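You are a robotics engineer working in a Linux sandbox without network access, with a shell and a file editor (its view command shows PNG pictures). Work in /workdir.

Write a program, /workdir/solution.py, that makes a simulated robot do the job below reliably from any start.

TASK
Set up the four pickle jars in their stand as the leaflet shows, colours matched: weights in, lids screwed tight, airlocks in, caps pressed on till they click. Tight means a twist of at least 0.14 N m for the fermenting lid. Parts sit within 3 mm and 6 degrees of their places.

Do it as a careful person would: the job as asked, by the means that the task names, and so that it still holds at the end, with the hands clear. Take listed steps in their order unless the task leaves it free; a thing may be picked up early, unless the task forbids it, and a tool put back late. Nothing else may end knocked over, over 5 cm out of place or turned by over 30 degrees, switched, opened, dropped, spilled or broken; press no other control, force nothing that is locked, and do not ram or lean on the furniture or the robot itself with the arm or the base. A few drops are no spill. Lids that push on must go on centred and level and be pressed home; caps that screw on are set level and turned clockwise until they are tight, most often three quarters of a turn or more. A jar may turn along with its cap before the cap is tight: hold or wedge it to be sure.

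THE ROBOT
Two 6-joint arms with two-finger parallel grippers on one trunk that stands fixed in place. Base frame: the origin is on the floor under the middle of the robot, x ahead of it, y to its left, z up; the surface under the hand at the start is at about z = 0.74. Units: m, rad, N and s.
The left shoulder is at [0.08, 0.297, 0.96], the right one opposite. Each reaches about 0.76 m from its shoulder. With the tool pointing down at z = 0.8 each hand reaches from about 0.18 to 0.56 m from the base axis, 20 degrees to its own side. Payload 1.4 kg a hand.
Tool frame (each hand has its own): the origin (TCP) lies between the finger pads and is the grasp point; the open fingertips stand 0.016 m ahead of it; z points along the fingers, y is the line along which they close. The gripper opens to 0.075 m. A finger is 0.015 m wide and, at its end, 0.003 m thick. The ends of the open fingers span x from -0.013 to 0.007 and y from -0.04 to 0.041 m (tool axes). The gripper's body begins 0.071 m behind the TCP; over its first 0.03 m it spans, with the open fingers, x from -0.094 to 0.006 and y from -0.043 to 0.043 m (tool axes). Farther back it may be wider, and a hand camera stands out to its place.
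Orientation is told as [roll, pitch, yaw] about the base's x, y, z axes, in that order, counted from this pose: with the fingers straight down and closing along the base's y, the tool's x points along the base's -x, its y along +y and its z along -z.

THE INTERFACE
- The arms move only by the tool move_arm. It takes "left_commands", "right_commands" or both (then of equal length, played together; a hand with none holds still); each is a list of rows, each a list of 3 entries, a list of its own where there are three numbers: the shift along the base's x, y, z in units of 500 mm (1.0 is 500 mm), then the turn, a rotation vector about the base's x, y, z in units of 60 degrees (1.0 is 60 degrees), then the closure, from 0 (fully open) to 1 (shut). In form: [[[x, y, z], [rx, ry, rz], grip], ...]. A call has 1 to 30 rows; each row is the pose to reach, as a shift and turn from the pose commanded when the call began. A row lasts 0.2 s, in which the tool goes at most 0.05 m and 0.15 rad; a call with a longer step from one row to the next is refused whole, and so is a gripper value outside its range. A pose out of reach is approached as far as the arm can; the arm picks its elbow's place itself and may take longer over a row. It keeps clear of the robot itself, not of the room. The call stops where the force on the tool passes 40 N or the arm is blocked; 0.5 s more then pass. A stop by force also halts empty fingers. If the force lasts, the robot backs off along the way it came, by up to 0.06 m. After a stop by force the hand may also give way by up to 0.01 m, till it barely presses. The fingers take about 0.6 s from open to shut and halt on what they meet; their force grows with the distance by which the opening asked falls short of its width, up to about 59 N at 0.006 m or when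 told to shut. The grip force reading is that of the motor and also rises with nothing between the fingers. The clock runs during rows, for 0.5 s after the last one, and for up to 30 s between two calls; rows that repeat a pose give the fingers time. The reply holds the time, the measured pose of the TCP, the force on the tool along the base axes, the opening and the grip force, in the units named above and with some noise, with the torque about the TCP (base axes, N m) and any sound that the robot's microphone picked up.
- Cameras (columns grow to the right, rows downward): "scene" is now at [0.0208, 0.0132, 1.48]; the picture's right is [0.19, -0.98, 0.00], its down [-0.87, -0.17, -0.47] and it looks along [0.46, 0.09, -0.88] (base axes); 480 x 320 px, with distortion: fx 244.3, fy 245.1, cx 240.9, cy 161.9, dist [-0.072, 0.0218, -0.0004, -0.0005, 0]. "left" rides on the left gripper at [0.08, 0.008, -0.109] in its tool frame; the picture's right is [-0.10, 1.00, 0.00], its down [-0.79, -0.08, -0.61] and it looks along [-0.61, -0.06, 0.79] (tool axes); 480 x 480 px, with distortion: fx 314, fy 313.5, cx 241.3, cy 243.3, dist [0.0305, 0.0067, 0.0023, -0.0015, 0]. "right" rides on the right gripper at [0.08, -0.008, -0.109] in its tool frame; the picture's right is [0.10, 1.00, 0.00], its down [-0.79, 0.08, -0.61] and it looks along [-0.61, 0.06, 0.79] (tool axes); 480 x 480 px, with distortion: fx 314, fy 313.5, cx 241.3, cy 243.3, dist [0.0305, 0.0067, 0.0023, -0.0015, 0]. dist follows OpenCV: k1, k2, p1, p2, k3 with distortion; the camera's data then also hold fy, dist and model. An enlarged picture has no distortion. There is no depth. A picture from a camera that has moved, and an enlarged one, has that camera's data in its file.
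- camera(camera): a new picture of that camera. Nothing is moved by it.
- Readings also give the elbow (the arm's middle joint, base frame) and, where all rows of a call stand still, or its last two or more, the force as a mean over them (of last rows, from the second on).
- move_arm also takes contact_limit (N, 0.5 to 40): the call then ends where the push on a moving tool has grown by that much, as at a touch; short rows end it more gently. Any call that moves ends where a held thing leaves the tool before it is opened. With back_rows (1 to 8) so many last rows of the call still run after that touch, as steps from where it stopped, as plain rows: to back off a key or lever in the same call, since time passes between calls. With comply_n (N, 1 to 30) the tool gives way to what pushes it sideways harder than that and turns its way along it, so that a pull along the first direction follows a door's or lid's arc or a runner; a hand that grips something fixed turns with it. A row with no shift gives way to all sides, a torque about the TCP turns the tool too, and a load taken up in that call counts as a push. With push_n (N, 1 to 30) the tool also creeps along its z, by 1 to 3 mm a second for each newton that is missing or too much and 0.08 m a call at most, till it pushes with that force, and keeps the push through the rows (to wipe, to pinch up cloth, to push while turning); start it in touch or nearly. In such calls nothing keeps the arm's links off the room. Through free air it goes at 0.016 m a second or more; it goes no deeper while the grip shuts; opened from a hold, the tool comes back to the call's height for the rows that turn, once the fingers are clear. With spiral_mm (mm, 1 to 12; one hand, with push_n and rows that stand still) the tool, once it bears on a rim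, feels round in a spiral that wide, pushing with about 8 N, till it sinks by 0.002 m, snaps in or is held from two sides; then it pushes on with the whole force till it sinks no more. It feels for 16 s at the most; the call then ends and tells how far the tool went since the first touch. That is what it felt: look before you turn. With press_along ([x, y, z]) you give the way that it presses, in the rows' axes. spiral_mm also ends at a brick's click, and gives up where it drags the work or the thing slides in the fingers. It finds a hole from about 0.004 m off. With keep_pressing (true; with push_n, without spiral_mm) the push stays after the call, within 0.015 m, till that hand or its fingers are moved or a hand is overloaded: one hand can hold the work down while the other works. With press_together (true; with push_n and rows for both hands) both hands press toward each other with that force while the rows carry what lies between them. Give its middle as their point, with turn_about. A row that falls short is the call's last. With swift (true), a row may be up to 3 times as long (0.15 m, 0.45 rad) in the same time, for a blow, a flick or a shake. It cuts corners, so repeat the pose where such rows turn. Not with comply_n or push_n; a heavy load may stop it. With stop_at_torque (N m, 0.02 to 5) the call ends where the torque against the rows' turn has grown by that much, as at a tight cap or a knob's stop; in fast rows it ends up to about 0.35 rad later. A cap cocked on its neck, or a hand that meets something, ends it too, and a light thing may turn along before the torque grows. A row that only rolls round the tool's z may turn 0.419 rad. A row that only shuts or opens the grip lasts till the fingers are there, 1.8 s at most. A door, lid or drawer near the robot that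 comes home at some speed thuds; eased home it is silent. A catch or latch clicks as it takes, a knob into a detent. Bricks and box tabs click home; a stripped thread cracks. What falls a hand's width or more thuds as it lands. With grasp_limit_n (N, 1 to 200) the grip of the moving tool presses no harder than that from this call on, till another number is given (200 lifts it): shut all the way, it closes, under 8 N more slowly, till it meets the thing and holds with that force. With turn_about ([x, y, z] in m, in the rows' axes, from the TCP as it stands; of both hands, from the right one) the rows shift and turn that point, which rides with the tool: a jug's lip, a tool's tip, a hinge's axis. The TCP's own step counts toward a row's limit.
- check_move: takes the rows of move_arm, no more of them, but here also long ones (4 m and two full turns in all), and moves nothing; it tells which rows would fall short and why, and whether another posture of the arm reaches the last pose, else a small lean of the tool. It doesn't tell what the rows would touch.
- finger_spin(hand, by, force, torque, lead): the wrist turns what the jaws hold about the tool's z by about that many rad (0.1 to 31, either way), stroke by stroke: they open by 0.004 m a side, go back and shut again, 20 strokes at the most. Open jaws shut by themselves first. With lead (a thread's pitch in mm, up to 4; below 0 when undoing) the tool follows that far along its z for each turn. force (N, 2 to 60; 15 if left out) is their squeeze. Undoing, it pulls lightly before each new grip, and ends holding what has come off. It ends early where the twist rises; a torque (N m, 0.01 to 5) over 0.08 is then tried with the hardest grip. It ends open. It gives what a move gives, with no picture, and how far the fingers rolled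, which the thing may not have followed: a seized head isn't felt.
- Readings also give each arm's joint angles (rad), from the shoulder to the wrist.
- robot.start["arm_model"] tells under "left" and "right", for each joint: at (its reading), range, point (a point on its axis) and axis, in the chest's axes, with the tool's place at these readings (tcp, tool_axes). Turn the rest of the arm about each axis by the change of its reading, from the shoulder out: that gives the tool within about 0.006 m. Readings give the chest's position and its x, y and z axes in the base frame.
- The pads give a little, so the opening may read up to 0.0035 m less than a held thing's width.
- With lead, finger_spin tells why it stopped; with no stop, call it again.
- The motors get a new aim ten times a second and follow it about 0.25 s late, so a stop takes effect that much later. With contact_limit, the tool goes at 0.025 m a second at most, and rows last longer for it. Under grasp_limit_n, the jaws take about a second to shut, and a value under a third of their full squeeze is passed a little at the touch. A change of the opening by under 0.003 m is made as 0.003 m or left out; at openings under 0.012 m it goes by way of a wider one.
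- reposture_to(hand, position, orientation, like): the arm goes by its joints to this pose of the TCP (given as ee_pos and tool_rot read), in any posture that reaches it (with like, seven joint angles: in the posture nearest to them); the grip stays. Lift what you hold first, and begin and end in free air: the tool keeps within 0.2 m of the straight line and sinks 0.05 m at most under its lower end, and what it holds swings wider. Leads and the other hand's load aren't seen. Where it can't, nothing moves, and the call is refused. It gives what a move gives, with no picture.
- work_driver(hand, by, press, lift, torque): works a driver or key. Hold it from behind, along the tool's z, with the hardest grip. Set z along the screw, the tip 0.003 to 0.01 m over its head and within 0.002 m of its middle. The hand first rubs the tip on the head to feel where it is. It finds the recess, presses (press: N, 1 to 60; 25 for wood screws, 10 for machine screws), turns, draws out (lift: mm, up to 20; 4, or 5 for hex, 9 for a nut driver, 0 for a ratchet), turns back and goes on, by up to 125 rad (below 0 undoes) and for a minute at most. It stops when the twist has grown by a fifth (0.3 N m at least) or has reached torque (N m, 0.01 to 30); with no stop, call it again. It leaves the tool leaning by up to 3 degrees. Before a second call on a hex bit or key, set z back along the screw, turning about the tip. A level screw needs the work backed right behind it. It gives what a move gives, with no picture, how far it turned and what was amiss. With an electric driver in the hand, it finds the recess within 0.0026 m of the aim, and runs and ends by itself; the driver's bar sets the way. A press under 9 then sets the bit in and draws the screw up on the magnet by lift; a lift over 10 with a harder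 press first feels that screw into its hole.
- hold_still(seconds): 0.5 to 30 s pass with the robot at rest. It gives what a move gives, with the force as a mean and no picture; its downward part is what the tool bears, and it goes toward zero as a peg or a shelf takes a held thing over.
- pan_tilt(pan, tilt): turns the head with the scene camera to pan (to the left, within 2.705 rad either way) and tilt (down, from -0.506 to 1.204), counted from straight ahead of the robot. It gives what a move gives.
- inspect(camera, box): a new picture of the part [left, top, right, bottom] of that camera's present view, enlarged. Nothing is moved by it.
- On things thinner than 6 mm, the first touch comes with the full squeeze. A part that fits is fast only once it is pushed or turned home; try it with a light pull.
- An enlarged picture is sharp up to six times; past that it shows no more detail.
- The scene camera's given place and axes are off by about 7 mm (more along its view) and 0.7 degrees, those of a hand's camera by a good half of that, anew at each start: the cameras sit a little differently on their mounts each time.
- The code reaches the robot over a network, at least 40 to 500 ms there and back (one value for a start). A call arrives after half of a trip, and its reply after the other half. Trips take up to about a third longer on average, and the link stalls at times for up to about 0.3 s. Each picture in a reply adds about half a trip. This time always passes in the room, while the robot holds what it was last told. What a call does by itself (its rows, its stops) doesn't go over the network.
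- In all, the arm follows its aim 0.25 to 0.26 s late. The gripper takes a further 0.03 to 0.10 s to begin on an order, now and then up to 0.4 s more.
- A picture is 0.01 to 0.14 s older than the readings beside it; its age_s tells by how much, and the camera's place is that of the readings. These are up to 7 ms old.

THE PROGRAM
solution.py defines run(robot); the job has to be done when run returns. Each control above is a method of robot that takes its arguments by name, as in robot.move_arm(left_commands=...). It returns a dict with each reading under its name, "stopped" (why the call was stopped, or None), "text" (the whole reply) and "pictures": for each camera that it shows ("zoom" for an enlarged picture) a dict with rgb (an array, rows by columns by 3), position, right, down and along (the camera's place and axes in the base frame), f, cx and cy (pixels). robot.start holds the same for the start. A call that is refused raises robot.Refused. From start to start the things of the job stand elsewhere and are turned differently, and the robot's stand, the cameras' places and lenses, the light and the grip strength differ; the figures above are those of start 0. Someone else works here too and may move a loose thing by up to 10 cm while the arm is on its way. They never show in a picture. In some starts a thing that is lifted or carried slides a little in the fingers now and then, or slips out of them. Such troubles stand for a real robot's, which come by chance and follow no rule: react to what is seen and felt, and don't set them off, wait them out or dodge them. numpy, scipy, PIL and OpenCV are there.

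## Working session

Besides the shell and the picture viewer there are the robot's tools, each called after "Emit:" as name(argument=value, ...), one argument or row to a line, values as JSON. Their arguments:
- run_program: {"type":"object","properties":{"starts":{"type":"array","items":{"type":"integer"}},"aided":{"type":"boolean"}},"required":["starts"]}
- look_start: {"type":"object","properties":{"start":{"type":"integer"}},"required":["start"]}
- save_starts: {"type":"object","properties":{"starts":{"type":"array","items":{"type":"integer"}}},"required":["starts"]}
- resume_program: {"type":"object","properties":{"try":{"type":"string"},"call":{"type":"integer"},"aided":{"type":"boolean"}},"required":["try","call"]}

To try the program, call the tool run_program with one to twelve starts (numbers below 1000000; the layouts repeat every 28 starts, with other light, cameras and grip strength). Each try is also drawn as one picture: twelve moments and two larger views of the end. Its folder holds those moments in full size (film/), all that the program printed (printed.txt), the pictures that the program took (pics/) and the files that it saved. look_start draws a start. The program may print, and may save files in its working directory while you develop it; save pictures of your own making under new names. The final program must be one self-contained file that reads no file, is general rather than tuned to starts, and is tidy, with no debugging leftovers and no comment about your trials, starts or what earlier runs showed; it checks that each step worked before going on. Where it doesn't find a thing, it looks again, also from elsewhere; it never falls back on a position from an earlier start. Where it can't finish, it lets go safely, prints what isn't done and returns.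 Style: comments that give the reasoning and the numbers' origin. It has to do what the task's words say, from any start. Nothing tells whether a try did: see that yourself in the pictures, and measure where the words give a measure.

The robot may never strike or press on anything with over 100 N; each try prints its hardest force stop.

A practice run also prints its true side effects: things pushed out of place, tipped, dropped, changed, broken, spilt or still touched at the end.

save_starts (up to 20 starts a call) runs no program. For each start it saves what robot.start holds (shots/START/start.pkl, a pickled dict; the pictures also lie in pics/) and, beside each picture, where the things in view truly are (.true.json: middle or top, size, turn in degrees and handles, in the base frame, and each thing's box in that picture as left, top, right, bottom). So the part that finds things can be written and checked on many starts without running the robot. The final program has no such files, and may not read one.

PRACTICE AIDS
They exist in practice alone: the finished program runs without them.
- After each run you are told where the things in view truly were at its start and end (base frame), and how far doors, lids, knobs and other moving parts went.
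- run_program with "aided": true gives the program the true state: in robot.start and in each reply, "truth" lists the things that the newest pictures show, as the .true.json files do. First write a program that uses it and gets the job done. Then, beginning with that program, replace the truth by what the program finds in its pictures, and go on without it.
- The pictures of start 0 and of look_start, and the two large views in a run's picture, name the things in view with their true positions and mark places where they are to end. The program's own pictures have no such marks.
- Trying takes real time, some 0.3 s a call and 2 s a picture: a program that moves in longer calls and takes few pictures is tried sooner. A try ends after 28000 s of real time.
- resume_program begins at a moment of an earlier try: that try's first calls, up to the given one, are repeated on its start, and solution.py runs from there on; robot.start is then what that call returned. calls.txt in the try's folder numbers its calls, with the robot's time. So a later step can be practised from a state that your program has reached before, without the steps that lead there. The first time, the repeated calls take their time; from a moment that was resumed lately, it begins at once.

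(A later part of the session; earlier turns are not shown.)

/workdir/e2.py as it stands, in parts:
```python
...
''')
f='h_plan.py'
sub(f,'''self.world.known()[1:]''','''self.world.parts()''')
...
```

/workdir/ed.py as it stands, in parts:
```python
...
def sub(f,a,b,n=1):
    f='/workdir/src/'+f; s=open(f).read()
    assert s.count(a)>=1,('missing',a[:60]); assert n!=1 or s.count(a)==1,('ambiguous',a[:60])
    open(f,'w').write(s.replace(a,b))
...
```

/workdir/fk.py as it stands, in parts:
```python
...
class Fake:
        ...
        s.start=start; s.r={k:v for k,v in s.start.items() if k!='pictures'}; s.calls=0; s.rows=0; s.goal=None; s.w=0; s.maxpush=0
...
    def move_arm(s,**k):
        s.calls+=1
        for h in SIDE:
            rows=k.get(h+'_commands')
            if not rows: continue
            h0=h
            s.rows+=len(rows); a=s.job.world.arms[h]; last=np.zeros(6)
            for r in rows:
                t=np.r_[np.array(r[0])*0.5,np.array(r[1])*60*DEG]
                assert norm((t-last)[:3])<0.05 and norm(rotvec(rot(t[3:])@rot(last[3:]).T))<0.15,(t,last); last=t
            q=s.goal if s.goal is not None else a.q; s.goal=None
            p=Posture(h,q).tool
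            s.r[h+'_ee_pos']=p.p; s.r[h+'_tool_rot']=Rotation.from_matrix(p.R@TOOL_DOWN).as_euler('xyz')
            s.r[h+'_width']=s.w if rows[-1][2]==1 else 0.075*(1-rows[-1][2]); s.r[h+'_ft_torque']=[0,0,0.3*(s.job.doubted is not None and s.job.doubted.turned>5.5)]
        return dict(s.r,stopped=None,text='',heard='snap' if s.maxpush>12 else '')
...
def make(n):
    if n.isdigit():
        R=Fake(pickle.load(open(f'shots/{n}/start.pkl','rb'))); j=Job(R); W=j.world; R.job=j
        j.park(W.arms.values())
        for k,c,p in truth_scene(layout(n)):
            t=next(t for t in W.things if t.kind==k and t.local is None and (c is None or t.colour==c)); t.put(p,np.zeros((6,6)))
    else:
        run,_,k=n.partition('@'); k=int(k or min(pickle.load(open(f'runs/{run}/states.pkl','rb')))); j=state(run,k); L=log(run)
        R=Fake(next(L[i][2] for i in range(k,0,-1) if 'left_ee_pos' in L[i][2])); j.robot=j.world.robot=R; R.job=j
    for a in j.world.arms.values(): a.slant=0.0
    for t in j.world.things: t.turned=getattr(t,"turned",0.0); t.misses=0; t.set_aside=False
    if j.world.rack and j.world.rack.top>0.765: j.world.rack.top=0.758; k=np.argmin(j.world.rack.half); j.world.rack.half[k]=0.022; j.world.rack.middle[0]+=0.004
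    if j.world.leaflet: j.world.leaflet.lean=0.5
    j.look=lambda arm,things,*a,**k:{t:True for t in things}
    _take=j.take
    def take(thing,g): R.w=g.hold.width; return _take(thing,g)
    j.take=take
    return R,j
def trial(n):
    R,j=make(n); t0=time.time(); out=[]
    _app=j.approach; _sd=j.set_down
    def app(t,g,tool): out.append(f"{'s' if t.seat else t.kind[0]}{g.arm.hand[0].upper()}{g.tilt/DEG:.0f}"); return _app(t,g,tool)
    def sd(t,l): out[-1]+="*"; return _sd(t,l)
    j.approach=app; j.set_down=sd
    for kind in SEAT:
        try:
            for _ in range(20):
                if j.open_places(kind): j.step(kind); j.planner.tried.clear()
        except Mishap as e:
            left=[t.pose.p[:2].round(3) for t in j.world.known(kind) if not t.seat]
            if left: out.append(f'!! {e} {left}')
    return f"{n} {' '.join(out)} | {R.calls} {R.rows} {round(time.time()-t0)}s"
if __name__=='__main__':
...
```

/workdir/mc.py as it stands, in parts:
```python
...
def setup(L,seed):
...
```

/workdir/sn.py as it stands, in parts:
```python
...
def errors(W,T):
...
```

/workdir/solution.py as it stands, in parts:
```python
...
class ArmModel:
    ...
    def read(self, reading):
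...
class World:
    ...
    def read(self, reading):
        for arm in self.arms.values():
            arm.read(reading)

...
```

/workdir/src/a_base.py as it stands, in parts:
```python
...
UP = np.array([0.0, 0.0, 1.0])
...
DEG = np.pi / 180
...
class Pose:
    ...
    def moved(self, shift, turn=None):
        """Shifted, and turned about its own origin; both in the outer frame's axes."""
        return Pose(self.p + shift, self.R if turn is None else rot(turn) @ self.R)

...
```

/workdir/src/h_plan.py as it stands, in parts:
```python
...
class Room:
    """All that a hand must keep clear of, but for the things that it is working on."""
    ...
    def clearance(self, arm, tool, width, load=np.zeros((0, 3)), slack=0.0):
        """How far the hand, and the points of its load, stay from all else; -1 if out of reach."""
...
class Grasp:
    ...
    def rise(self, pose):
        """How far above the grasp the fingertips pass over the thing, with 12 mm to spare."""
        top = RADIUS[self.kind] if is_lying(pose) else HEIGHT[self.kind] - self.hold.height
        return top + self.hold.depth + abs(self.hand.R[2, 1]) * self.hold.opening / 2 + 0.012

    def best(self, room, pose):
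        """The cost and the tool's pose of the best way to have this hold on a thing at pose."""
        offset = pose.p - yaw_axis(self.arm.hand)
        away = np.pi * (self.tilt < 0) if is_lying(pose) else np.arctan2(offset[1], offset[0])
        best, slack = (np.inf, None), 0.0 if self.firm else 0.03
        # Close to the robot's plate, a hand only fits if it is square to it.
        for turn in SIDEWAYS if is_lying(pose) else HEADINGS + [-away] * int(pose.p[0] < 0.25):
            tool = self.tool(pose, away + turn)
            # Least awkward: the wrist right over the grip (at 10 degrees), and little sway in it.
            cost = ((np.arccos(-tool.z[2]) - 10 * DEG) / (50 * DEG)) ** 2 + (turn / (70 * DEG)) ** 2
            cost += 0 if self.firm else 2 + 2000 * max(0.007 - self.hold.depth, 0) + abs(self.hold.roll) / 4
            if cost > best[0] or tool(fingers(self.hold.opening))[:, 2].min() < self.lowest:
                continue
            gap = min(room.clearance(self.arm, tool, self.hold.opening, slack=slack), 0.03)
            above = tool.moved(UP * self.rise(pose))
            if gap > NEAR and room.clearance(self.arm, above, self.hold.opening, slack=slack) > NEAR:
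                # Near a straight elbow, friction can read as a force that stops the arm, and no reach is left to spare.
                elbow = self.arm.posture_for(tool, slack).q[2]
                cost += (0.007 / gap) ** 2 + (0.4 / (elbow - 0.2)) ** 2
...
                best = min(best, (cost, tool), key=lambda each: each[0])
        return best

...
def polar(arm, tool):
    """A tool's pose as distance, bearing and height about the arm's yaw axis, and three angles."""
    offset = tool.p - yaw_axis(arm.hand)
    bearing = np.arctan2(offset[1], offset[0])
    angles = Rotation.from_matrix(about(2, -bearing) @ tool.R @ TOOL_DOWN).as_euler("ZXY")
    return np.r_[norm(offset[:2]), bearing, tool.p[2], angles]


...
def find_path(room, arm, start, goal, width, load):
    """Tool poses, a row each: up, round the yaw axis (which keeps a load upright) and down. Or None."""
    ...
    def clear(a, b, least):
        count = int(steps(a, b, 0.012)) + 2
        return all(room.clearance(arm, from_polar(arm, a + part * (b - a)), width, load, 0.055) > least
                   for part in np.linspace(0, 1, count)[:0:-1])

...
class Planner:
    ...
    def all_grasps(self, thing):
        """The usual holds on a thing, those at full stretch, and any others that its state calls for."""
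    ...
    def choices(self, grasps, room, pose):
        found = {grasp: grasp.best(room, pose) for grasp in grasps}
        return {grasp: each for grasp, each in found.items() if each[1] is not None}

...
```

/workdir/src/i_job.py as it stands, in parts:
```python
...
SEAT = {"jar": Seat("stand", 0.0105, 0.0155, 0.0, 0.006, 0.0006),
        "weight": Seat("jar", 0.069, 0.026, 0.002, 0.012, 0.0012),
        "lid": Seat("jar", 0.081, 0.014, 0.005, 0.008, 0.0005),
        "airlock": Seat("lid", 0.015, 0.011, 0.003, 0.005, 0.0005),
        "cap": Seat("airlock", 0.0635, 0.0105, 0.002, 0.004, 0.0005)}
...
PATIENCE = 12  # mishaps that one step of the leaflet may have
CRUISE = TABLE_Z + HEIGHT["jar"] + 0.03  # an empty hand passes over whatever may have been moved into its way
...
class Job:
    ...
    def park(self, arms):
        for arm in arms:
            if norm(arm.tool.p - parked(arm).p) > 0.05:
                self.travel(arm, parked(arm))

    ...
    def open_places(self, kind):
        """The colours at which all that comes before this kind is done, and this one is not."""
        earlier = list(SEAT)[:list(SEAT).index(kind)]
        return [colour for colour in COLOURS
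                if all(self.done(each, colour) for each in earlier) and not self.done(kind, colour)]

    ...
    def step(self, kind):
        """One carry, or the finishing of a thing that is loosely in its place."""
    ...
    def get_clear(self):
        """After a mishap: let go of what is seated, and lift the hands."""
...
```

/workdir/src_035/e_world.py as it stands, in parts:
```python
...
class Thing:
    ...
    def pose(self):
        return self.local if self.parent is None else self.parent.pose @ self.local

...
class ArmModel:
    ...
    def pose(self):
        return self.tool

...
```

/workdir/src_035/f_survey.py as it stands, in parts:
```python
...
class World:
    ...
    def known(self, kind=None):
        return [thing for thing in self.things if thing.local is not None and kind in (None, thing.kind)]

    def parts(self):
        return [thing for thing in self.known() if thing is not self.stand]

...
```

```bash
cd /workdir && sed -n 331,610p src/i_job.py
```

```text
            raise Mishap(f"the {thing} is badly held")
        if not verdicts.get(below) and not verdicts.get(stand):
            raise Mishap(f"the {below} is not where it was")

    def insert(self, thing, colour, leg):
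        """Lower the held thing into its seat. If it stays on the rim, lift it, measure anew and try again."""
        arm, seat, lean = thing.holder, SEAT[thing.kind], leg.put.z * [1, 1, 0]

        def over(gap, aside=0.0):
            tool = self.tool_for(thing, self.seat_pose(thing.kind, colour), leg.put)
            if arm.posture_for(tool, 0.08) is None:
                raise Mishap(f"the {thing} sits too far askew in the fingers")
            return tool.moved(UP * gap + aside)

        self.travel(arm, over(seat.depth + 0.03))
        self.sight(thing, colour, 4)
        for along, across in ASIDE:
            # Leaning fingers come down about a millimetre beyond their aim, as the wrist lags.
            aside = along * unit(lean) + across * leg.put.R[:, 1] - 0.001 * lean
            arm.glide(over(seat.depth + 0.008))
            self.sight(thing, colour, 6)
            arm.settle(thing.local, over(seat.depth + 0.003, aside) @ thing.local, 0.0005)
            check([thing])
            arm.glide(over(seat.loose, aside), 0.004, free=False)
            trace("REP down", thing, round(leg.grasp.tilt / DEG), (self.standoff(thing, colour) * 1e3).round(1))
            height = self.standoff(thing, colour)[2]
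            if thing.kind != "weight" and height < seat.depth - 0.001:
                arm.sink(4.0, height)
            trace("REP sunk", thing, (self.standoff(thing, colour) * 1e3).round(1))
            if thing.kind in ("airlock", "cap") and not arm.heard_click():  # these may slide in the fingers instead
                arm.press(0.0)
                thing.loosen(thing.freedom())
                self.sight(thing, colour, 6)
                trace("REP seen", thing, (self.standoff(thing, colour) * 1e3).round(1), round(np.arccos(thing.pose.z[2]) / DEG, 1))
            if self.standoff(thing, colour)[2] < seat.within or arm.heard_click():
                thing.seat = colour
                return
            arm.press(0.0)
            thing.loosen(thing.freedom())
        raise Mishap(f"the {thing} does not go in")

    def centre(self, weight, grasp):
        """The jar leaves a weight over 2 mm of play, so it is let go in the very middle; anew if it then lies off."""
        arm, seat = grasp.arm, self.seat_pose("weight", weight.seat)
        for last in (False, False, True):
            arm.settle(weight.local, Pose(seat(UP * SEAT["weight"].loose), weight.pose.R), 0.0005, 0.0015)
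            trace("REP centred", (self.standoff(weight, weight.seat) * 1e3).round(1))
            tool = arm.tool.moved(-UP * self.standoff(weight, weight.seat)[2])
            self.release(arm)
            self.withdraw(weight, grasp)
            if last or norm(self.standoff(weight, weight.seat)[:2]) < 0.002:
                break
            arm.glide(tool, 0.006)
            self.take(weight, grasp)

    def twist(self, arm, axis, angle, push, stray):
        """Turn the tool clockwise about an upright axis, while its push down goes to so many newtons."""
        level, middle = arm.tool, arm.tool(arm.point)
        if arm.held:
            middle = arm.held.pose.p
            level = level.turned_about(middle, swing(arm.held.pose.z, UP))
        level = level.moved((axis - middle) * [1, 1, 0])
        pushes = arm.pushes(push, stray, int(np.ceil(abs(angle) / (4.5 * DEG))))
        turns = np.linspace(0, -angle, len(pushes) + 1)[1:]
        arm.follow([level.turned_about(axis, UP * turn) for turn in turns], push=pushes, free=False)

    def click(self, cap):
        """Press a cap home with the shut fingertips. A still arm that pushes so hard would count as blocked,
        so the hand turns to and fro a little."""
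        grasp, tool = self.planner.pressing(cap)
        arm = grasp.arm
        trace("PLAN click", grasp)
        self.planner.tried.append((cap, grasp))
        arm.sounds = ""
        self.approach(cap, grasp, tool.moved(UP * 0.006))
        arm.point = grasp.point
        arm.shift(-UP * 0.006, free=False)
        arm.sink(5.0, 0.006)
        for i, push in enumerate((10.0, 14.0, 18.0, 22.0, 26.0, 29.0)):
            try:
                self.twist(arm, cap.pose.p, (-1) ** i * 12 * DEG, push, STILL_STRAY)
            finally:
                cap.fast = arm.heard_click()
            trace("REP click", push, ((arm.tool(grasp.point) - cap.pose(UP * HEIGHT["cap"])) * 1e3).round(1), arm.force, arm.sounds)
            if cap.fast:
                break
        arm.press(0.0)
        self.assume_seated(cap)
        self.withdraw(cap, grasp)
        # A cap that stays silent under the full push twice, and is seen to be down, was home already.
        cap.fast |= self.planner.tries(cap) > 1 and self.standoff(cap, cap.seat)[2] < 0.001
        if not cap.fast:
            raise Mishap("the cap has not clicked")

    def strokes(self, lid, grasp, headings):
        """Each time it is asked, leaves the lid gripped at the first of these headings."""
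        arm = grasp.arm
        self.approach(lid, grasp, grasp.tool(Pose(lid.pose.p), headings[0]))
        while True:
            self.take(lid, grasp)
            arm.press(6.0)
            yield
            arm.follow([grasp.tool(Pose(lid.pose.p), heading) for heading in headings[::-1]])
            self.confirm(arm, lid)
            arm.settle(Pose(), grasp.tool(Pose(lid.pose.p), headings[0]), 0.002)

    def screw(self, lid):
        """Turn the lid, stroke by stroke. The jar would turn along, so at the end it is wedged into its pocket
        by a push on the lid: each newton down holds about 0.011 N m, and a slant presses it to the wall too."""
        jar, (grasp, headings) = self.world.seated("jar", lid.seat), self.planner.turning(lid)
        arm, start, torques = grasp.arm, lid.turned, [0.0]
        trace("PLAN screw", grasp, len(headings))
        self.planner.tried.append((lid, grasp))
        for _ in self.strokes(lid, grasp, headings):
            left = headings[0] - headings[-1]
            while left > 12 * DEG and not lid.fast:
                snug = sum(torque > FREE_TORQUE for torque in torques)
                angle, push, stray = min(left, (20 if snug else 45) * DEG), 10.0, STILL_STRAY
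                if snug or lid.turned > 4 * np.pi:
                    arm.slant = 0.25 * (lid.turned > np.pi)  # so little tips no jar; the lid must be in its thread
                    push, stray = min(28.0, 19.0 + 1.5 * snug, arm.most_push(TURNING_STRAY)), TURNING_STRAY
                self.twist(arm, jar.pose.p, angle, push, stray)
                left, lid.turned = left - angle, lid.turned + angle
                torques.append(arm.torque[2])
                trace("REP turn", round(lid.turned / DEG), round(arm.push, 1), arm.torque[2], (self.standoff(lid, lid.seat) * 1e3).round(1))
                lid.fast = min(torques[-2:]) > TIGHT_TORQUE
            self.release(arm)
            if lid.fast:
                break
            if lid.turned > start + 6 * np.pi:
                raise Mishap(f"the {lid} does not get tight")
        self.assume_seated(jar)
        self.withdraw(lid, grasp)
        # The thread is about 1.3 turns long. A lid that jams much sooner, and stands high, is cocked.
        if lid.turned < 300 * DEG and self.standoff(lid, lid.seat)[2] > 0.002:
            self.unscrew(lid, grasp, headings[::-1])
            raise Mishap(f"the {lid} was cocked")

    def unscrew(self, lid, grasp, headings):
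        """Turn a lid back to a quarter turn before its start, where it drops level again."""
        axis, stroke = self.world.seated("jar", lid.seat).pose.p, headings[-1] - headings[0]
        for _ in self.strokes(lid, grasp, headings):
            self.twist(grasp.arm, axis, -stroke, 20.0 if lid.fast else 4.0, TURNING_STRAY)
            self.release(grasp.arm)
            lid.fast, lid.turned = False, lid.turned - stroke
            if lid.turned < -np.pi / 2:
                break

    # The course of the job.

    def step(self, kind):
        """One carry, or the finishing of a thing that is loosely in its place."""
        if self.world.stand.local is None:
            raise NoWay("the stand is not found")
        for colour in self.open_places(kind):
            self.doubted = self.world.seated(kind, colour)
            if self.doubted:
                return self.screw(self.doubted) if kind == "lid" else self.click(self.doubted)
        move = next((move for move in self.moves(kind) if move[2]), None)
        if move is None:
            raise NoWay(f"no {kind} is found that can be brought to its place")
        self.carry(*move)

    def carry(self, thing, colour, leg):
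        trace("PLAN", thing, thing.pose.p, colour, leg.grasp, leg.grasp.firm, round(leg.cost, 2), leg.final)
        arm, self.doubted = leg.grasp.arm, thing
        self.planner.tried.append((thing, leg.grasp))
        if not arm.held:
            self.approach(thing, leg.grasp, leg.pick)
            self.take(thing, leg.grasp)
            arm.shift(UP * LIFT)
            self.check_hold(arm)
        if leg.final:
            arm.sounds, thing.turned, thing.bound = "", 0.0, colour
            self.insert(thing, colour, leg)
            if thing.kind == "weight":
                return self.centre(thing, leg.grasp)
            if thing.kind == "airlock":
                arm.sink(9.0, self.standoff(thing, colour)[2] + 0.001)
            thing.fast = thing.kind == "cap" and arm.heard_click()
        else:
            self.set_down(thing, leg)
            thing.set_aside = True
        self.release(arm)
        self.withdraw(thing, leg.grasp)

    def recover(self):
        """Get the hands clear, and see how things stand."""
        self.get_clear()
        if self.mapped:
            self.survey()
        else:
            self.begin()
        self.sure = True

    def get_clear(self):
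        """After a mishap: let go of what is seated, and lift the hands."""
        for arm in self.world.arms.values():
            thing = arm.held
            if thing:
                arm.rest(1.5)  # time for the fingers to shut, if they are empty
            if thing and arm.width < EMPTY:
                arm.held, arm.load = None, 0.0
                thing.forget()
            elif thing and thing.seat:
                self.release(arm)
            if not arm.held and arm.closure == 1 and arm.width > EMPTY:
                arm.open_to(arm.width + 0.012)  # only a little, since the fingers may be within a jar
            top = max([CRUISE] + [block_of(other).top + 0.03 for other in self.world.known()
                                  if other.holder is None and block_of(other).outside(arm.tool.p) < 0.02])
            if arm.tool.p[2] < top:
                self.raise_hand(arm, top)
            arm.find_aim()

    def raise_hand(self, arm, height):
        """A hand that is stopped on its way up time and again is not forced; what it holds is left on the table."""
        for _ in range(6):
            with contextlib.suppress(Mishap):
                goal = arm.attainable(arm.tool.moved(UP * (height - arm.tool.p[2])), STRETCHED)
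                return arm.glide(goal, free=arm.aim_known)
        if arm.held and arm.held.pose.p[2] < TABLE_Z + 0.02:
            with contextlib.suppress(Mishap):
                arm.open_to(arm.width + 0.02)
        raise Stuck(f"the {arm.hand} arm does not come free")

    def stage(self, kind):
        """One step of the leaflet. After a mishap the job goes on from what it then sees."""
        mishaps = 0
        for _ in range(40):
            if not self.open_places(kind) or mishaps > PATIENCE:
                break
            try:
                if not self.sure:
                    self.recover()
                else:
                    self.step(kind)
                    self.planner.tried.clear()
                    self.wary, self.doubted = True, None
            except self.troubles as trouble:
                trace("MISHAP", trouble)
                print(f"{trouble}; looking again")
                mishaps, self.sure = mishaps + (3 if isinstance(trouble, NoWay) else 1), False
            snapshot(self)

    def finish(self):
        """Put down whatever is still in a hand, draw the arms back, and look the result over."""
        for _ in range(3):
            try:
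                self.get_clear()
                for thing in [arm.held for arm in self.world.arms.values() if arm.held]:
                    leg = self.planner.aside(thing)
                    if leg:
                        self.carry(thing, None, leg)
                return self.recover()
            except self.troubles as trouble:
                print(trouble)

    def undone(self):
        return [f"{colour} {kind}" for kind in SEAT for colour in COLOURS if not self.done(kind, colour)]


def run(robot):
    job = Job(robot)
    try:
        for _ in range(2):  # a second pass takes up what the last look found wanting
            for kind in SEAT:
                job.stage(kind)
            job.finish()
            if not job.undone():
                print("All four jars are set up.")
                return
    except Stuck as stuck:
        print(stuck)
    print("Not done:", ", ".join(job.undone()) or "the hands are not clear")
```

```bash
cd /workdir && python3 - <<'E'
from ed import *
sub('h_plan.py','''                cost += (0.007 / gap) ** 2 + (0.4 / (elbow - 0.2)) ** 2 + 100 * max((0.56 if self.firm else 0.66) - elbow, 0)
''','''                cost += (0.007 / gap) ** 2 + (0.4 / (elbow - 0.2)) ** 2
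                cost += 100 * max((0.56 if self.firm else 0.66) - elbow, 0)
''')
s=open('fk.py').read()
if 'hold_still' not in s:
    s=s.replace("    def move_arm(s,**k):","    def hold_still(s,**k): return dict(s.r,stopped=None,text='')\n    def move_arm(s,**k):",1); open('fk.py','w').write(s)
E
python3 mk.py final && python3 lint.py && awk 'length>121' solution.py | head; wc -l solution.py; nproc; time timeout 550 python3 mc.py 0 12 13
```

```text
attrs never read set()
globals []
['        radius = min(70, 2 * np.sqrt(np.trace((2 * expected + thing.freedom())[:3, :3]) / 2) * picture.f / distance)', '        """Large corrections are not linear, so a first pass only brings an arm\'s model near the truth.']
2396 solution.py
2
L13 s0 cR20* jR10 jR30 jL20 jR50 wL15 wL20 wL30 wL45 lR15 sR10 lR15 sR10 lL35 sL10 lL30 sR10 aR15 aL20 aL25 aL35 cR15 sR15 cL20 sL20 cR25 sR20 cR30 sR25 | 472 3833 38s
L13 s1 cR20* jR10 jR20 jL20 jR50 wL15 wL30 wL35 wL45 lR15 sR10 lR15 sR10 lL40 sL10 lL35 sR10 aR15 aL20 aL25 aL35 cR15 sR15 cL20 sL25 cR30 sR20 cR25 sR25 | 472 3868 37s
L13 s2 cR20* jR10 jR20 jL20 jR50 wL20 wL25 wL35 wL45 lR15 sR10 lR20 sR10 lR35 sL10 lL35 sR10 aR15 aL20 aL30 aL40 cR15 sR15 cR20 sR20 cR30 sR25 cR30 sL25 | 473 3826 37s
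L13 s3 cR20* jR10 jR30 jL30 jR50 wL20 wL25 wL35 wL50 lR15 sR10 lR15 sR15 lL35 sR10 lL40 sL10 aR15 aL20 aL30 aL40 cR15 sR20 cR20 sR20 cR30 sR25 cR35 sL25 | 479 3968 36s
L13 s4 cR20* jR10 jR30 jL20 jR50 wL15 wL25 wL35 wL45 lR15 sR10 lR15 sR10 lL40 sL10 lL30 sR10 aR15 aL20 aL25 aL35 cR15 sR20 cL20 sL25 cR30 sR20 cR30 sR25 | 474 3908 37s
L13 s5 cR25* jR10 jR30 jL20 jR50 wL20 wL25 wL35 wL50 lR10 sR10 lR15 sR10 lL35 sR10 lL40 sL10 aR20 aL20 aL30 aL40 cR15 sR15 cL20 sL25 cR25 sR20 cR30 sR25 | 480 3941 37s
L13 s6 cR20* jR10 jR30 jL20 jR50 wL20 wL25 wL35 wL45 lR15 sR10 lR15 sR15 lL40 sL10 lL30 sR10 aR15 aL20 aL25 aL40 cR15 sR20 cL20 sL25 cR25 sR20 cR30 sR25 | 473 3852 37s
L13 s7 cR20* jR10 jR30 jL30 jR50 wL20 wL25 wL35 wL50 lR15 sR10 lR15 sR10 lL35 sR10 lR35 sL15 aR15 aL20 aL30 aL40 cR15 sR15 cR20 sR20 cR30 sR25 cR35 sL25 | 484 3941 37s
L13 s8 cR20* jR10 jR30 jL20 jR50 wL20 wL25 wL35 wL50 lR15 sR10 lR20 sR10 lL35 sR10 lL40 sL10 aR15 aL20 aL30 aL40 cR15 sR15 cR20 sR20 cR30 sR25 cR30 sL25 | 479 3952 37s
L13 s9 cR20* jR10 jR30 jL30 jR50 wL20 wL25 wL40 wL50 lR15 sR10 lR15 sR10 lL35 sR10 lR40 sL15 aR15 aL25 aL30 aL40 cR15 sR15 cR20 sR20 cR30 sR25 cR30 sL30 | 481 3999 37s
L13 s10 cR25* jR10 jR30 jL20 jR50 wL20 wL25 wL35 wL45 lR15 sR10 lR15 sR15 lL40 sL10 lL35 sR10 aR15 aL20 aL30 aL40 cR15 sR20 cL20 sL25 cR25 sR20 cR30 sR30 | 474 3834 36s
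L13 s11 cR20* jR10 jR30 jL20 jR50 wL20 wL25 wL35 wL45 lR25 sR10 lR20 sR15 lL40 sL10 lL35 sR10 aR15 aL20 aL30 aL40 cR15 sR20 cR15 sR20 cR30 sR25 cR35 sL25 | 475 3861 37s
real	3m43.193s
user	7m22.050s
sys	0m0.180s
```

```bash
cd /workdir && (timeout 3000 python3 mc.py 0 4 > tmp/mc_all.txt 2>&1; grep -c . tmp/mc_all.txt; grep '!!' tmp/mc_all.txt | cut -c1-330)
```

```text
Still running in the background as job /tmp/bash_jobs.1000/0b5848116487 (pid 15786).
```

```bash
cd /workdir; grep -c . tmp/mc_all.txt; grep '!!' tmp/mc_all.txt | cut -c1-330; cat /tmp/bash_jobs.1000/0b5848116487/rc 2>/dev/null
```

```text
112
L21 s0 !! EXC AttributeError("'Fake' object has no attribute 'inspect'")
L23 s0 !! EXC AttributeError("'Fake' object has no attribute 'inspect'")
L7 s1 jR10 jL20 jL30 jR40 wL15 wL10 wR-10 !! the right arm finds no free way [array([0.194, 0.191]), array([0.225, 0.355])] lL20 sL10 lL10 sL10 aL10 aL10 cL15 sL15 cR30 sL15 | 256 2109 32s
L21 s1 !! EXC AttributeError("'Fake' object has no attribute 'inspect'")
L23 s1 !! EXC AttributeError("'Fake' object has no attribute 'inspect'")
L21 s2 !! EXC AttributeError("'Fake' object has no attribute 'inspect'")
L23 s2 !! EXC AttributeError("'Fake' object has no attribute 'inspect'")
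L21 s3 !! EXC AttributeError("'Fake' object has no attribute 'inspect'")
L23 s3 !! EXC AttributeError("'Fake' object has no attribute 'inspect'")
0
```

```bash
cd /workdir && python3 - <<'E'
s=open('fk.py').read()
s=s.replace("    _take=j.take\n","    j.world.turn_round=lambda *a:False; j.world.through_hand=lambda *a:None\n    _take=j.take\n",1)
old=s[s.index("    for kind in SEAT:\n        try:"):s.index("    return f\"{n} {' '.join(out)}")]
new='''    for kind in SEAT:
        bad=0
        for _ in range(40):
            if not j.open_places(kind) or bad>PATIENCE: break
            try: j.step(kind); j.planner.tried.clear()
            except Mishap as e:
                bad+=3; left=[t.pose.p[:2].round(3) for t in j.world.known(kind) if not t.seat]
                if not left: break
                out.append(f'!! {e} {left}' if bad>PATIENCE else '??'); j.get_clear(); j.park(j.world.arms.values())
'''
s=s.replace(old,new); open('fk.py','w').write(s)
E
timeout 560 python3 mc.py 0 4 7 21 23 | cut -c1-330; grep -E '^L(4|8|11|20|3|16) ' tmp/mc_all.txt | cut -c1-200
```

```text
L7 s0 jR10 jL30 jL30 jR40 wL15 wL15 wL-10* wL15 wL-10* wL25 lL20 sL10 lR15 sR10 lL10 sL10 lR35 sL10 aL15 aL15 aL20 aL30 cL15 sL15 cR15 sR15 cR15 sR20 cR25 sL20 | 478 3841 48s
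L21 s0 jR20 jL30 jL40 jL40 wL15 wL20 wR20 wL25 lL20 sL15 lR20 sR10 lL25 sR15 lL40 sL10 aL15 aL20 aL40 aL120* aR60 cR20 sR20 cR25 sR25 cR30 sL25 cR40 sL20 | 479 3998 52s
L23 s0 jR20 jL30 jL40 jL50 wL20 wL25 wL30 wL45 lR20 sR10 lL25 sL10 lR30 sL25 lL30 sR25 aL20 aL25 aL35 aL-75* aR60 cR20 sR25 cR25 sR30 cR35 sL30 cR45 sL25 | 486 4015 51s
L7 s1 jR10 jL20 jL30 jR40 wL15 wL10 wR-10 ?? wR-10 ?? wR-10 ?? wR-10 ?? wR-20 !! the right arm finds no free way [array([0.194, 0.191]), array([0.225, 0.355])] lL20 sL10 lL10 sL10 aL10 aL10 cL15 sL15 cR30 sL15 | 256 2109 62s
L21 s1 jR20 jL30 jL40 jL40 wL15 wL20 wR20 wL25 lL20 sL15 lR20 sR10 lR25 sR15 lL40 sL10 aL15 aL20 aL40 aL120* aR60 cR20 sR20 cR25 sR25 cR30 sL25 cR40 sL20 | 478 3901 56s
L23 s1 jR20 jL30 jL50 jL50 wR15 wL20 wL25 wL50 lR15 sR10 lL25 sL15 lR30 sL25 lL35 sR20 aL20 aL30 aL35 aL-90* aR60 cR20 sR25 cR25 sR30 cR35 sL35 cR45 sL25 | 496 4150 55s
L7 s2 jR10 jL20 jL30 jR30 wL10 wL10 wL-20* wL15 wL-20* wL20 lL10 sL10 lR15 sR10 lL15 sL10 lR35 sL10 aL10 aL15 aL20 aL30 cL15 sL15 cR15 sR15 cR15 sR20 cR25 sL15 | 481 3902 52s
L21 s2 jR20 jL30 jR40 jL40 wL15 wL20 wR15 wL25 lL20 sL10 lR20 sR10 lR20 sR10 lL40 sL10 aL15 aR15 aL35 aL120* aR60 cR15 sR20 cR20 sR25 cR30 sL25 cR40 sL20 | 480 4024 58s
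L23 s2 jR20 jL30 jL50 jL50 wR15 wL20 wL25 wL45 lR15 sR10 lL25 sL10 lR30 sL25 lL30 sR20 aL20 aL25 aL35 aL-75* aR60 cR20 sR25 cR25 sR30 cR35 sL30 cR45 sL25 | 497 4170 54s
L7 s3 jR10 jL30 jR30 jL30 wL15 wL15 wL-20* wL15 wR57* wR10 lR15 sR10 lL20 sL10 lL10 sL10 lR30 sL10 aL10 aL10 aL20 aL30 cL15 sL15 cR15 sR15 cR15 sR20 cR20 sL20 | 483 3966 50s
L21 s3 jR20 jR30 jL30 jL40 wL15 wL20 wR15 wL30 lR20 sR10 lL20 sL15 lR25 sR10 lR40 sL10 aL15 aL25 aL40 aL120* aR60 cR15 sR20 cR20 sR25 cR30 sL30 cR40 sL20 | 484 4065 54s
L23 s3 jR20 jL20 jL50 jL50 wR15 wL20 wL25 wL45 lR15 sR10 lL25 sL10 lR30 sL25 lL30 sR20 aL20 aL25 aL35 aL-75* aR60 cR20 sR25 cR25 sR30 cR35 sL30 cR45 sL25 | 486 4043 52s
L3 s0 jR20 jR20 jL30 jL40 wL15 wL15 wL25 wL35 lR15 sR10 lR20 sL10 lR20 sL10 lR-10* lR15 sR10 aL15 aL20 aR25 aR35 cR15 sR15 cR15 sR15 cR20 sR20 cR20 sL15 | 476 3874 49s
L4 s0 jL20 jR20 jR50 jL50 wL15 wL20 wL25 wL30 lR15 sR10 lR20 sR20 lR30 sL10 lR45 sL10 aL20 aL20 aL30 aL76* aR15 cR15 sR20 cR25 sR30 cR35 sL25 cR50 sL25 | 480 4060 46s
L8 s0 lL40* jL20 jL20 jL40 jR40 wL20 wL20 wL25 wL55* wR20 lL20 sL10 lR25 sR15 lL20 sL25 lL30 sR25 aL20 aL25 aL35 aL45 cR25 sR25 cR30 sR35 cR40 sL30 cR50 sL25 | 503 4227 43s
L11 s0 jR20 jL30 jR40 jL50 wL20 wR20 wL25 wL52* wR20 lR15 sR10 lL25 sL15 lR30 sL25 lL35 sR15 aL20 aR20 aL30 aL45 cR20 sR25 cR25 sR30 cL25 sL25 cR30 sL35 | 498 4171 39s
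L16 s0 jR10 jL30 jR30 jL40 wR15 wL15 wL15 wL30 lR15 sR10 lR20 sR10 lR25 sL10 lL40 sL10 aL15 aL20 aL30 aL45 cR15 sR20 cR20 sR25 cR30 sL25 cR40 sL20 | 467 3893 31s
L20 s0 lR48* lL45* jL30 jR30 jR50 jR70 wL25 wR25 wL30 wL45 lR25 sR30 lL35 sL30 lR40 sR45 lL40 sR30 aL30 aL35 aL45 aL60 cL30 sL35 cR30 sR35 cR35 sR40 cR45 sL40 | 564 4388 41s
L3 s1 jR20 jR20 jL30 jL40 wL15 wL15 wL25 wL40 lR15 sR10 lR20 sL10 lR25 sL10 lR-10* lR15 sR10 aL15 aL20 aR30 aR25 cR15 sR15 cR15 sR15 cR20 sR20 cR20 sL15 | 474 3858 48s
L4 s1 jL20 jR20 jR50 jL50 wL15 wL15 wL20 wL30 lR15 sR10 lR20 sL20 lR30 sL10 lR45 sL10 aL20 aL20 aL30 aL70 cR15 sR20 cR25 sR30 cR35 sL25 cR50 sL20 | 475 4087 40s
L8 s1 jL10 jL10 jL30 jL40 wL15 wL15 wL20 wL45 lL20 sL10 lR25 sR15 lL25 sL25 lL30 sL10 aL15 aL20 aL30 aL35 cR25 sR30 cR30 sL30 cR40 sL25 cR40* cL15 sL20 | 477 3853 34s
L11 s1 jR20 jL30 jR40 jL50 wL20 wR20 wL25 wL54* wR20 lL25 sL15 lR30 sR10 lR30 sL25 lL35 sR25 aL20 aR25 aL30 aL50 cR20 sR25 cR25 sR30 cR35 sL35 cR45 sL25 | 499 4214 39s
L16 s1 jR10 jL30 jR30 jL40 wR15 wL15 wL15 wL25 lR15 sR10 lR20 sR10 lR20 sL10 lR35 sL10 aL15 aL20 aL30 aL50 cR15 sR20 cR20 sR25 cR30 sL25 cR35 sL20 | 469 3965 31s
L20 s1 lR45* lL45* jR30 jL30 jR50 jR70 wL25 wR25 wL30 wL45 lR25 sR30 lL35 sL30 lR40 sR45 lL40 sR30 aL30 aL35 aL45 aL60 cL30 sL35 cR30 sR30 cR35 sR35 cR45 sL40 | 548 4443 40s
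L3 s2 jR20 jR20 jL30 jL40 wL15 wL20 wL25 wL40 lR15 sR10 lR20 sL10 lR25 sL10 lL-20* lL25 sR10 aL15 aL25 aR35 aR30 cR15 sR15 cR15 sR15 cR25 sR20 cR25 sL20 | 472 3845 43s
L4 s2 jL20 jR20 jR50 jL50 wL15 wL15 wL20 wL30 lR15 sR10 lR20 sL20 lL25 sL10 lR45 sL10 aL15 aL20 aL30 aL70 cR20 sR20 cR25 sL30 cR40 sL25 cR50 sL20 | 473 4062 39s
L8 s2 lL40* jL20 jL20 jL40 jR50 wL15 wL20 wL25 wL53* wR20 lL15 sL10 lL20 sL20 lR25 sR15 lL25 sR25 aL20 aL25 aL35 aL40 cR25 sR30 cR30 sR35 cR40 sL30 cR35* cL20 sL25 | 523 4292 48s
L11 s2 jR20 jL30 jR40 jL50 wR20 wL20 wL25 wL55* wR20 lR20 sR10 lL25 sL15 lR30 sR30 lL35 sR20 aR20 aL25 aL30 aL50 cR20 sR25 cR25 sR30 cR35 sL35 cR45 sL30 | 495 4128 39s
L16 s2 jR10 jL30 jR40 jL40 wR15 wL15 wL15 wL30 lR15 sR10 lR20 sR10 lR25 sL10 lL40 sL10 aL15 aL20 aL30 aL45 cR15 sR20 cR25 sR25 cR30 sL25 cR40 sL20 | 463 3830 33s
L20 s2 lR45* lL45* jR30 jL30 jR50 jR60 wL25 wR25 wL30 wL45 lR25 sR20 lR35 sL40 lL35 sL25 lR35 sR25 aL30 aL35 aL45 aL55 cR25 sR30 cL30 sL35 cR30 sR35 cR40 sL40 | 528 4375 41s
L3 s3 jR20 jR20 jL30 jR40 wL15 wL20 wL25 wL40 lR10 sR10 lR20 sL10 lR20 sL10 lL-20* lL30 sR10 aL15 aL25 aR20 aR30 cR15 sR15 cR15 sR15 cR20 sR20 cR20 sL20 | 475 3934 37s
L4 s3 jL20 jR20 jR50 jL50 wL15 wL20 wL25 wL30 lR15 sR10 lR20 sR15 lR30 sL15 lR45 sL10 aL20 aL20 aL30 aL77* aR15 cR15 sR20 cR25 sR30 cR35 sL25 cR50 sL25 | 479 3960 34s
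L8 s3 jL20 jL20 jL40 jL40 wL15 wL20 wL25 wL50 lL20 sL15 lR25 sR20 lL25 sL25 lL35 sL10 aL20 aL25 aL30 aL40 cR25 sR30 cR35 sL35 cR40 sL25 cR35* cL20 sL25 | 482 3885 25s
L11 s3 jR20 jL30 jR40 jL50 wL20 wR20 wL25 wL52* wR20 lR20 sR10 lL25 sL10 lR30 sL25 lL35 sR25 aL20 aR25 aL30 aL45 cR20 sR25 cR25 sR30 cR35 sL35 cR45 sL25 | 498 4214 30s
L16 s3 jR10 jL30 jR30 jL40 wR15 wL15 wL20 wL30 lR15 sR10 lR20 sR10 lR25 sL20 lR35 sL10 aL20 aL25 aL35 aL50 cR15 sR20 cR20 sR25 cR30 sL30 cR40 sL25 | 472 3957 24s
L20 s3 lR45* lL40* jL30 jR30 jR60 jR50 wL20 wR25 wL30 wL40 lR25 sR30 lL35 sL25 lR35 sR40 lL40 sR30 aL25 aL35 aL40 aL55 cL30 sL30 cR30 sR30 cR35 sR35 cR40 sL35 | 545 4432 32s
```

```bash
cd /workdir && cat > /tmp/a.py <<'E'
from mc import *
R,j=setup(7,1); W=j.world; P=j.planner
print([ (a.hand,a.errors[:3].round(3)) for a in W.arms.values()])
for t in W.parts():
    if t.pose.p[0]<0.33: print(t,t.pose.p.round(3))
for t in W.known('weight'):
    if t.pose.p[0]<0.25:
        g=P.all_grasps(t); room=Room(W,[t])
        print(t.pose.p.round(3))
        for gr,(c,tool) in P.choices(g,room,t.pose).items():
            arm=gr.arm
            ok=[find_path(Room(W),arm,arm.tool,tool.moved(UP*h),gr.hold.opening,np.zeros((0,3))) is not None for h in np.linspace(max(gr.rise(t.pose),CRUISE-tool.p[2]),gr.rise(t.pose),6)]
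            cl=[round(Room(W).clearance(arm,tool.moved(UP*h),gr.hold.opening),3) for h in np.linspace(max(gr.rise(t.pose),CRUISE-tool.p[2]),gr.rise(t.pose),6)]
            print('  ',arm.hand,round(gr.tilt/DEG),gr.firm,round(c,2),polar(arm,tool).round(2),ok,cl)
E
python3 - < /tmp/a.py
```

```text
[('left', array([ 0.008, -0.006, -0.   ])), ('right', array([ 0.001, -0.006, -0.005]))]
yellow jar [ 0.267 -0.356  0.74 ]
weight [0.194 0.191 0.74 ]
weight [0.225 0.355 0.74 ]
weight [0.238 0.421 0.74 ]
green lid [0.276 0.178 0.74 ]
red lid [ 0.286 -0.159  0.74 ]
purple lid [ 0.298 -0.035  0.74 ]
airlock [0.309 0.476 0.74 ]
cap [ 0.278 -0.449  0.74 ]
cap [0.276 0.048 0.74 ]
[0.194 0.191 0.74 ]
   right 56 False 11.75 [ 0.51  1.29  0.77  1.33  0.   -0.99] [True, True, True, True, True, True] [np.float64(0.01), np.float64(0.01), np.float64(0.01), np.float64(0.01), np.float64(0.01), np.float64(0.009)]
   right 58 False 11.42 [ 0.51  1.29  0.77  1.33  0.   -1.01] [True, True, True, True, True, True] [np.float64(0.01), np.float64(0.01), np.float64(0.01), np.float64(0.01), np.float64(0.01), np.float64(0.01)]
   right -10 False 4.57 [ 0.51  1.3   0.77 -1.56  0.    0.17] [True, True, True, True, True, True] [-1.0, -1.0, -1.0, np.float64(0.015), np.float64(0.015), np.float64(0.011)]
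   right -20 False 6.19 [ 0.51  1.3   0.77 -1.82  0.    0.35] [True, True, True, True, True, True] [np.float64(0.011), np.float64(0.011), np.float64(0.011), np.float64(0.011), np.float64(0.01), np.float64(0.01)]
[0.225 0.355 0.74 ]
   left 53 False 20.8 [ 0.18  0.28  0.77  1.41  0.54 -0.79] [True, True, True, True, True, True] [np.float64(0.022), np.float64(0.021), np.float64(0.021), np.float64(0.021), np.float64(0.019), np.float64(0.01)]
   left 55 False 20.5 [ 0.18  0.27  0.77  1.17  0.55 -0.83] [True, True, True, True, True, True] [np.float64(0.02), np.float64(0.012), np.float64(0.01), np.float64(0.01), np.float64(0.006), np.float64(0.006)]
   left -10 False 3.42 [ 0.18  0.3   0.77 -1.03  0.    0.17] [True, True, True, True, True, True] [np.float64(0.027), np.float64(0.026), np.float64(0.024), np.float64(0.01), np.float64(0.009), np.float64(0.009)]
   left -20 False 2.99 [ 0.18  0.3   0.77 -1.02  0.    0.35] [True, True, True, True, True, True] [np.float64(0.027), np.float64(0.027), np.float64(0.023), np.float64(0.018), np.float64(0.017), np.float64(0.01)]
[0.238 0.421 0.74 ]
   left 10 True 1.11 [ 0.22  0.6   0.77 -1.05  0.   -0.17] [True, True, True, True, True, True] [np.float64(0.038), np.float64(0.033), np.float64(0.022), np.float64(0.022), np.float64(0.022), np.float64(0.012)]
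   left 15 True 1.29 [ 0.22  0.6   0.77 -1.05 -0.   -0.26] [True, True, True, True, True, True] [np.float64(0.036), np.float64(0.031), np.float64(0.018), np.float64(0.018), np.float64(0.017), np.float64(0.011)]
   left 20 True 1.22 [ 0.21  0.6   0.77 -1.05  0.   -0.35] [True, True, True, True, True, True] [np.float64(0.035), np.float64(0.029), np.float64(0.015), np.float64(0.013), np.float64(0.013), np.float64(0.011)]
   left 25 True 1.58 [ 0.21  0.61  0.77 -1.06  0.   -0.44] [True, True, True, True, True, True] [np.float64(0.033), np.float64(0.026), np.float64(0.013), np.float64(0.009), np.float64(0.009), np.float64(0.009)]
   left 54 False 12.77 [ 0.21  0.56  0.77  1.35  0.   -0.93] [True, True, True, True, True, True] [np.float64(0.024), np.float64(0.016), np.float64(0.013), np.float64(0.01), np.float64(0.01), np.float64(0.007)]
   left 55 False 12.11 [ 0.21  0.56  0.77  1.35  0.   -0.96] [True, True, True, True, True, True] [-1.0, -1.0, -1.0, -1.0, -1.0, -1.0]
   left 53 False 18.67 [ 0.22  0.64  0.77 -0.88 -0.54 -0.79] [True, True, True, True, True, True] [np.float64(0.028), np.float64(0.024), np.float64(0.021), np.float64(0.017), np.float64(0.009), np.float64(0.008)]
   left 55 False 18.66 [ 0.22  0.64  0.77 -0.9  -0.55 -0.83] [True, True, True, True, True, True] [np.float64(0.028), np.float64(0.022), np.float64(0.02), np.float64(0.015), np.float64(0.01), np.float64(0.009)]
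   left 57 False 19.05 [ 0.22  0.64  0.76 -0.92 -0.57 -0.87] [True, True, True, True, True, True] [np.float64(0.029), np.float64(0.021), np.float64(0.018), np.float64(0.014), np.float64(0.008), np.float64(0.008)]
   left 59 False 19.69 [ 0.22  0.64  0.76 -0.94 -0.58 -0.91] [True, True, True, True, True, True] [np.float64(0.029), np.float64(0.02), np.float64(0.017), np.float64(0.013), np.float64(0.007), np.float64(0.006)]
   left 53 False 15.93 [ 0.22  0.56  0.77  1.01  0.41 -0.85] [True, True, True, True, True, True] [np.float64(0.038), np.float64(0.036), np.float64(0.022), np.float64(0.018), np.float64(0.017), np.float64(0.01)]
   left 55 False 16.11 [ 0.21  0.56  0.77  1.03  0.42 -0.89] [True, True, True, True, True, True] [np.float64(0.037), np.float64(0.035), np.float64(0.021), np.float64(0.018), np.float64(0.017), np.float64(0.01)]
   left 57 False 16.32 [ 0.21  0.56  0.76  1.04  0.43 -0.93] [True, True, True, True, True, True] [np.float64(0.037), np.float64(0.034), np.float64(0.02), np.float64(0.018), np.float64(0.016), np.float64(0.01)]
   left 59 False 16.56 [ 0.21  0.56  0.76  1.06  0.44 -0.96] [True, True, True, True, True, True] [np.float64(0.036), np.float64(0.033), np.float64(0.019), np.float64(0.019), np.float64(0.015), np.float64(0.01)]
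   left 61 False 18.62 [ 0.21  0.56  0.76  1.08  0.45 -1.  ] [True, True, True, True, True, True] [np.float64(0.036), np.float64(0.032), np.float64(0.019), np.float64(0.019), np.float64(0.014), np.float64(0.008)]
   left 53 False 19.07 [ 0.22  0.56  0.77  1.14  0.54 -0.79] [True, True, True, True, True, True] [np.float64(0.038), np.float64(0.036), np.float64(0.024), np.float64(0.014), np.float64(0.01), np.float64(0.009)]
   left 55 False 19.3 [ 0.22  0.56  0.77  1.16  0.55 -0.83] [True, True, True, True, True, True] [np.float64(0.038), np.float64(0.034), np.float64(0.021), np.float64(0.012), np.float64(0.009), np.float64(0.008)]
   left 57 False 20.0 [ 0.22  0.56  0.76  1.18  0.57 -0.87] [True, True, True, True, True, True] [np.float64(0.038), np.float64(0.031), np.float64(0.019), np.float64(0.012), np.float64(0.008), np.float64(0.008)]
   left 0 False 4.33 [ 0.22  0.59  0.77 -1.56  0.    0.  ] [True, True, True, True, True, True] [np.float64(0.035), np.float64(0.031), np.float64(0.019), np.float64(0.01), np.float64(0.01), np.float64(0.01)]
   left -10 False 5.54 [ 0.21  0.58  0.77 -1.82  0.    0.17] [True, True, True, True, True, True] [np.float64(0.033), np.float64(0.026), np.float64(0.015), np.float64(0.007), np.float64(0.007), np.float64(0.007)]
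```

```bash
cd /workdir && cat > /tmp/a.py <<'E'
from mc import *
R,j=setup(7,1); W=j.world; P=j.planner
_app=j.approach
def app(t,gr,tool):
    try: return _app(t,gr,tool)
    except NoWay:
        arm=gr.arm; hs=np.linspace(max(gr.rise(t.pose),CRUISE-tool.p[2]),gr.rise(t.pose),6)
        print(t.pose.p.round(3),polar(arm,tool).round(2),polar(arm,arm.tool).round(2),arm.width,arm.closure)
        for w in (0.075,gr.hold.opening):
            print([find_path(Room(W),arm,arm.tool,tool.moved(UP*h),w,np.zeros((0,3))) is not None for h in hs],[round(float(Room(W).clearance(arm,tool.moved(UP*h),w)),3) for h in hs])
        raise
j.approach=app
try:
    for kind in ('jar','weight'):
        while j.open_places(kind): j.step(kind); P.tried.clear()
except NoWay as e: print(e)
E
python3 - < /tmp/a.py
```

```text
[0.194 0.191 0.74 ] [ 0.51  1.3   0.77 -1.56  0.    0.17] [ 0.26 -0.44  1.16  0.   -0.   -0.79] 0.075 0.5733333333333333
[True, True, True, False, False, False] [-1.0, -1.0, -1.0, 0.008, 0.008, 0.008]
[True, True, True, True, True, True] [-1.0, -1.0, -1.0, 0.015, 0.015, 0.011]
the right arm finds no free way
```

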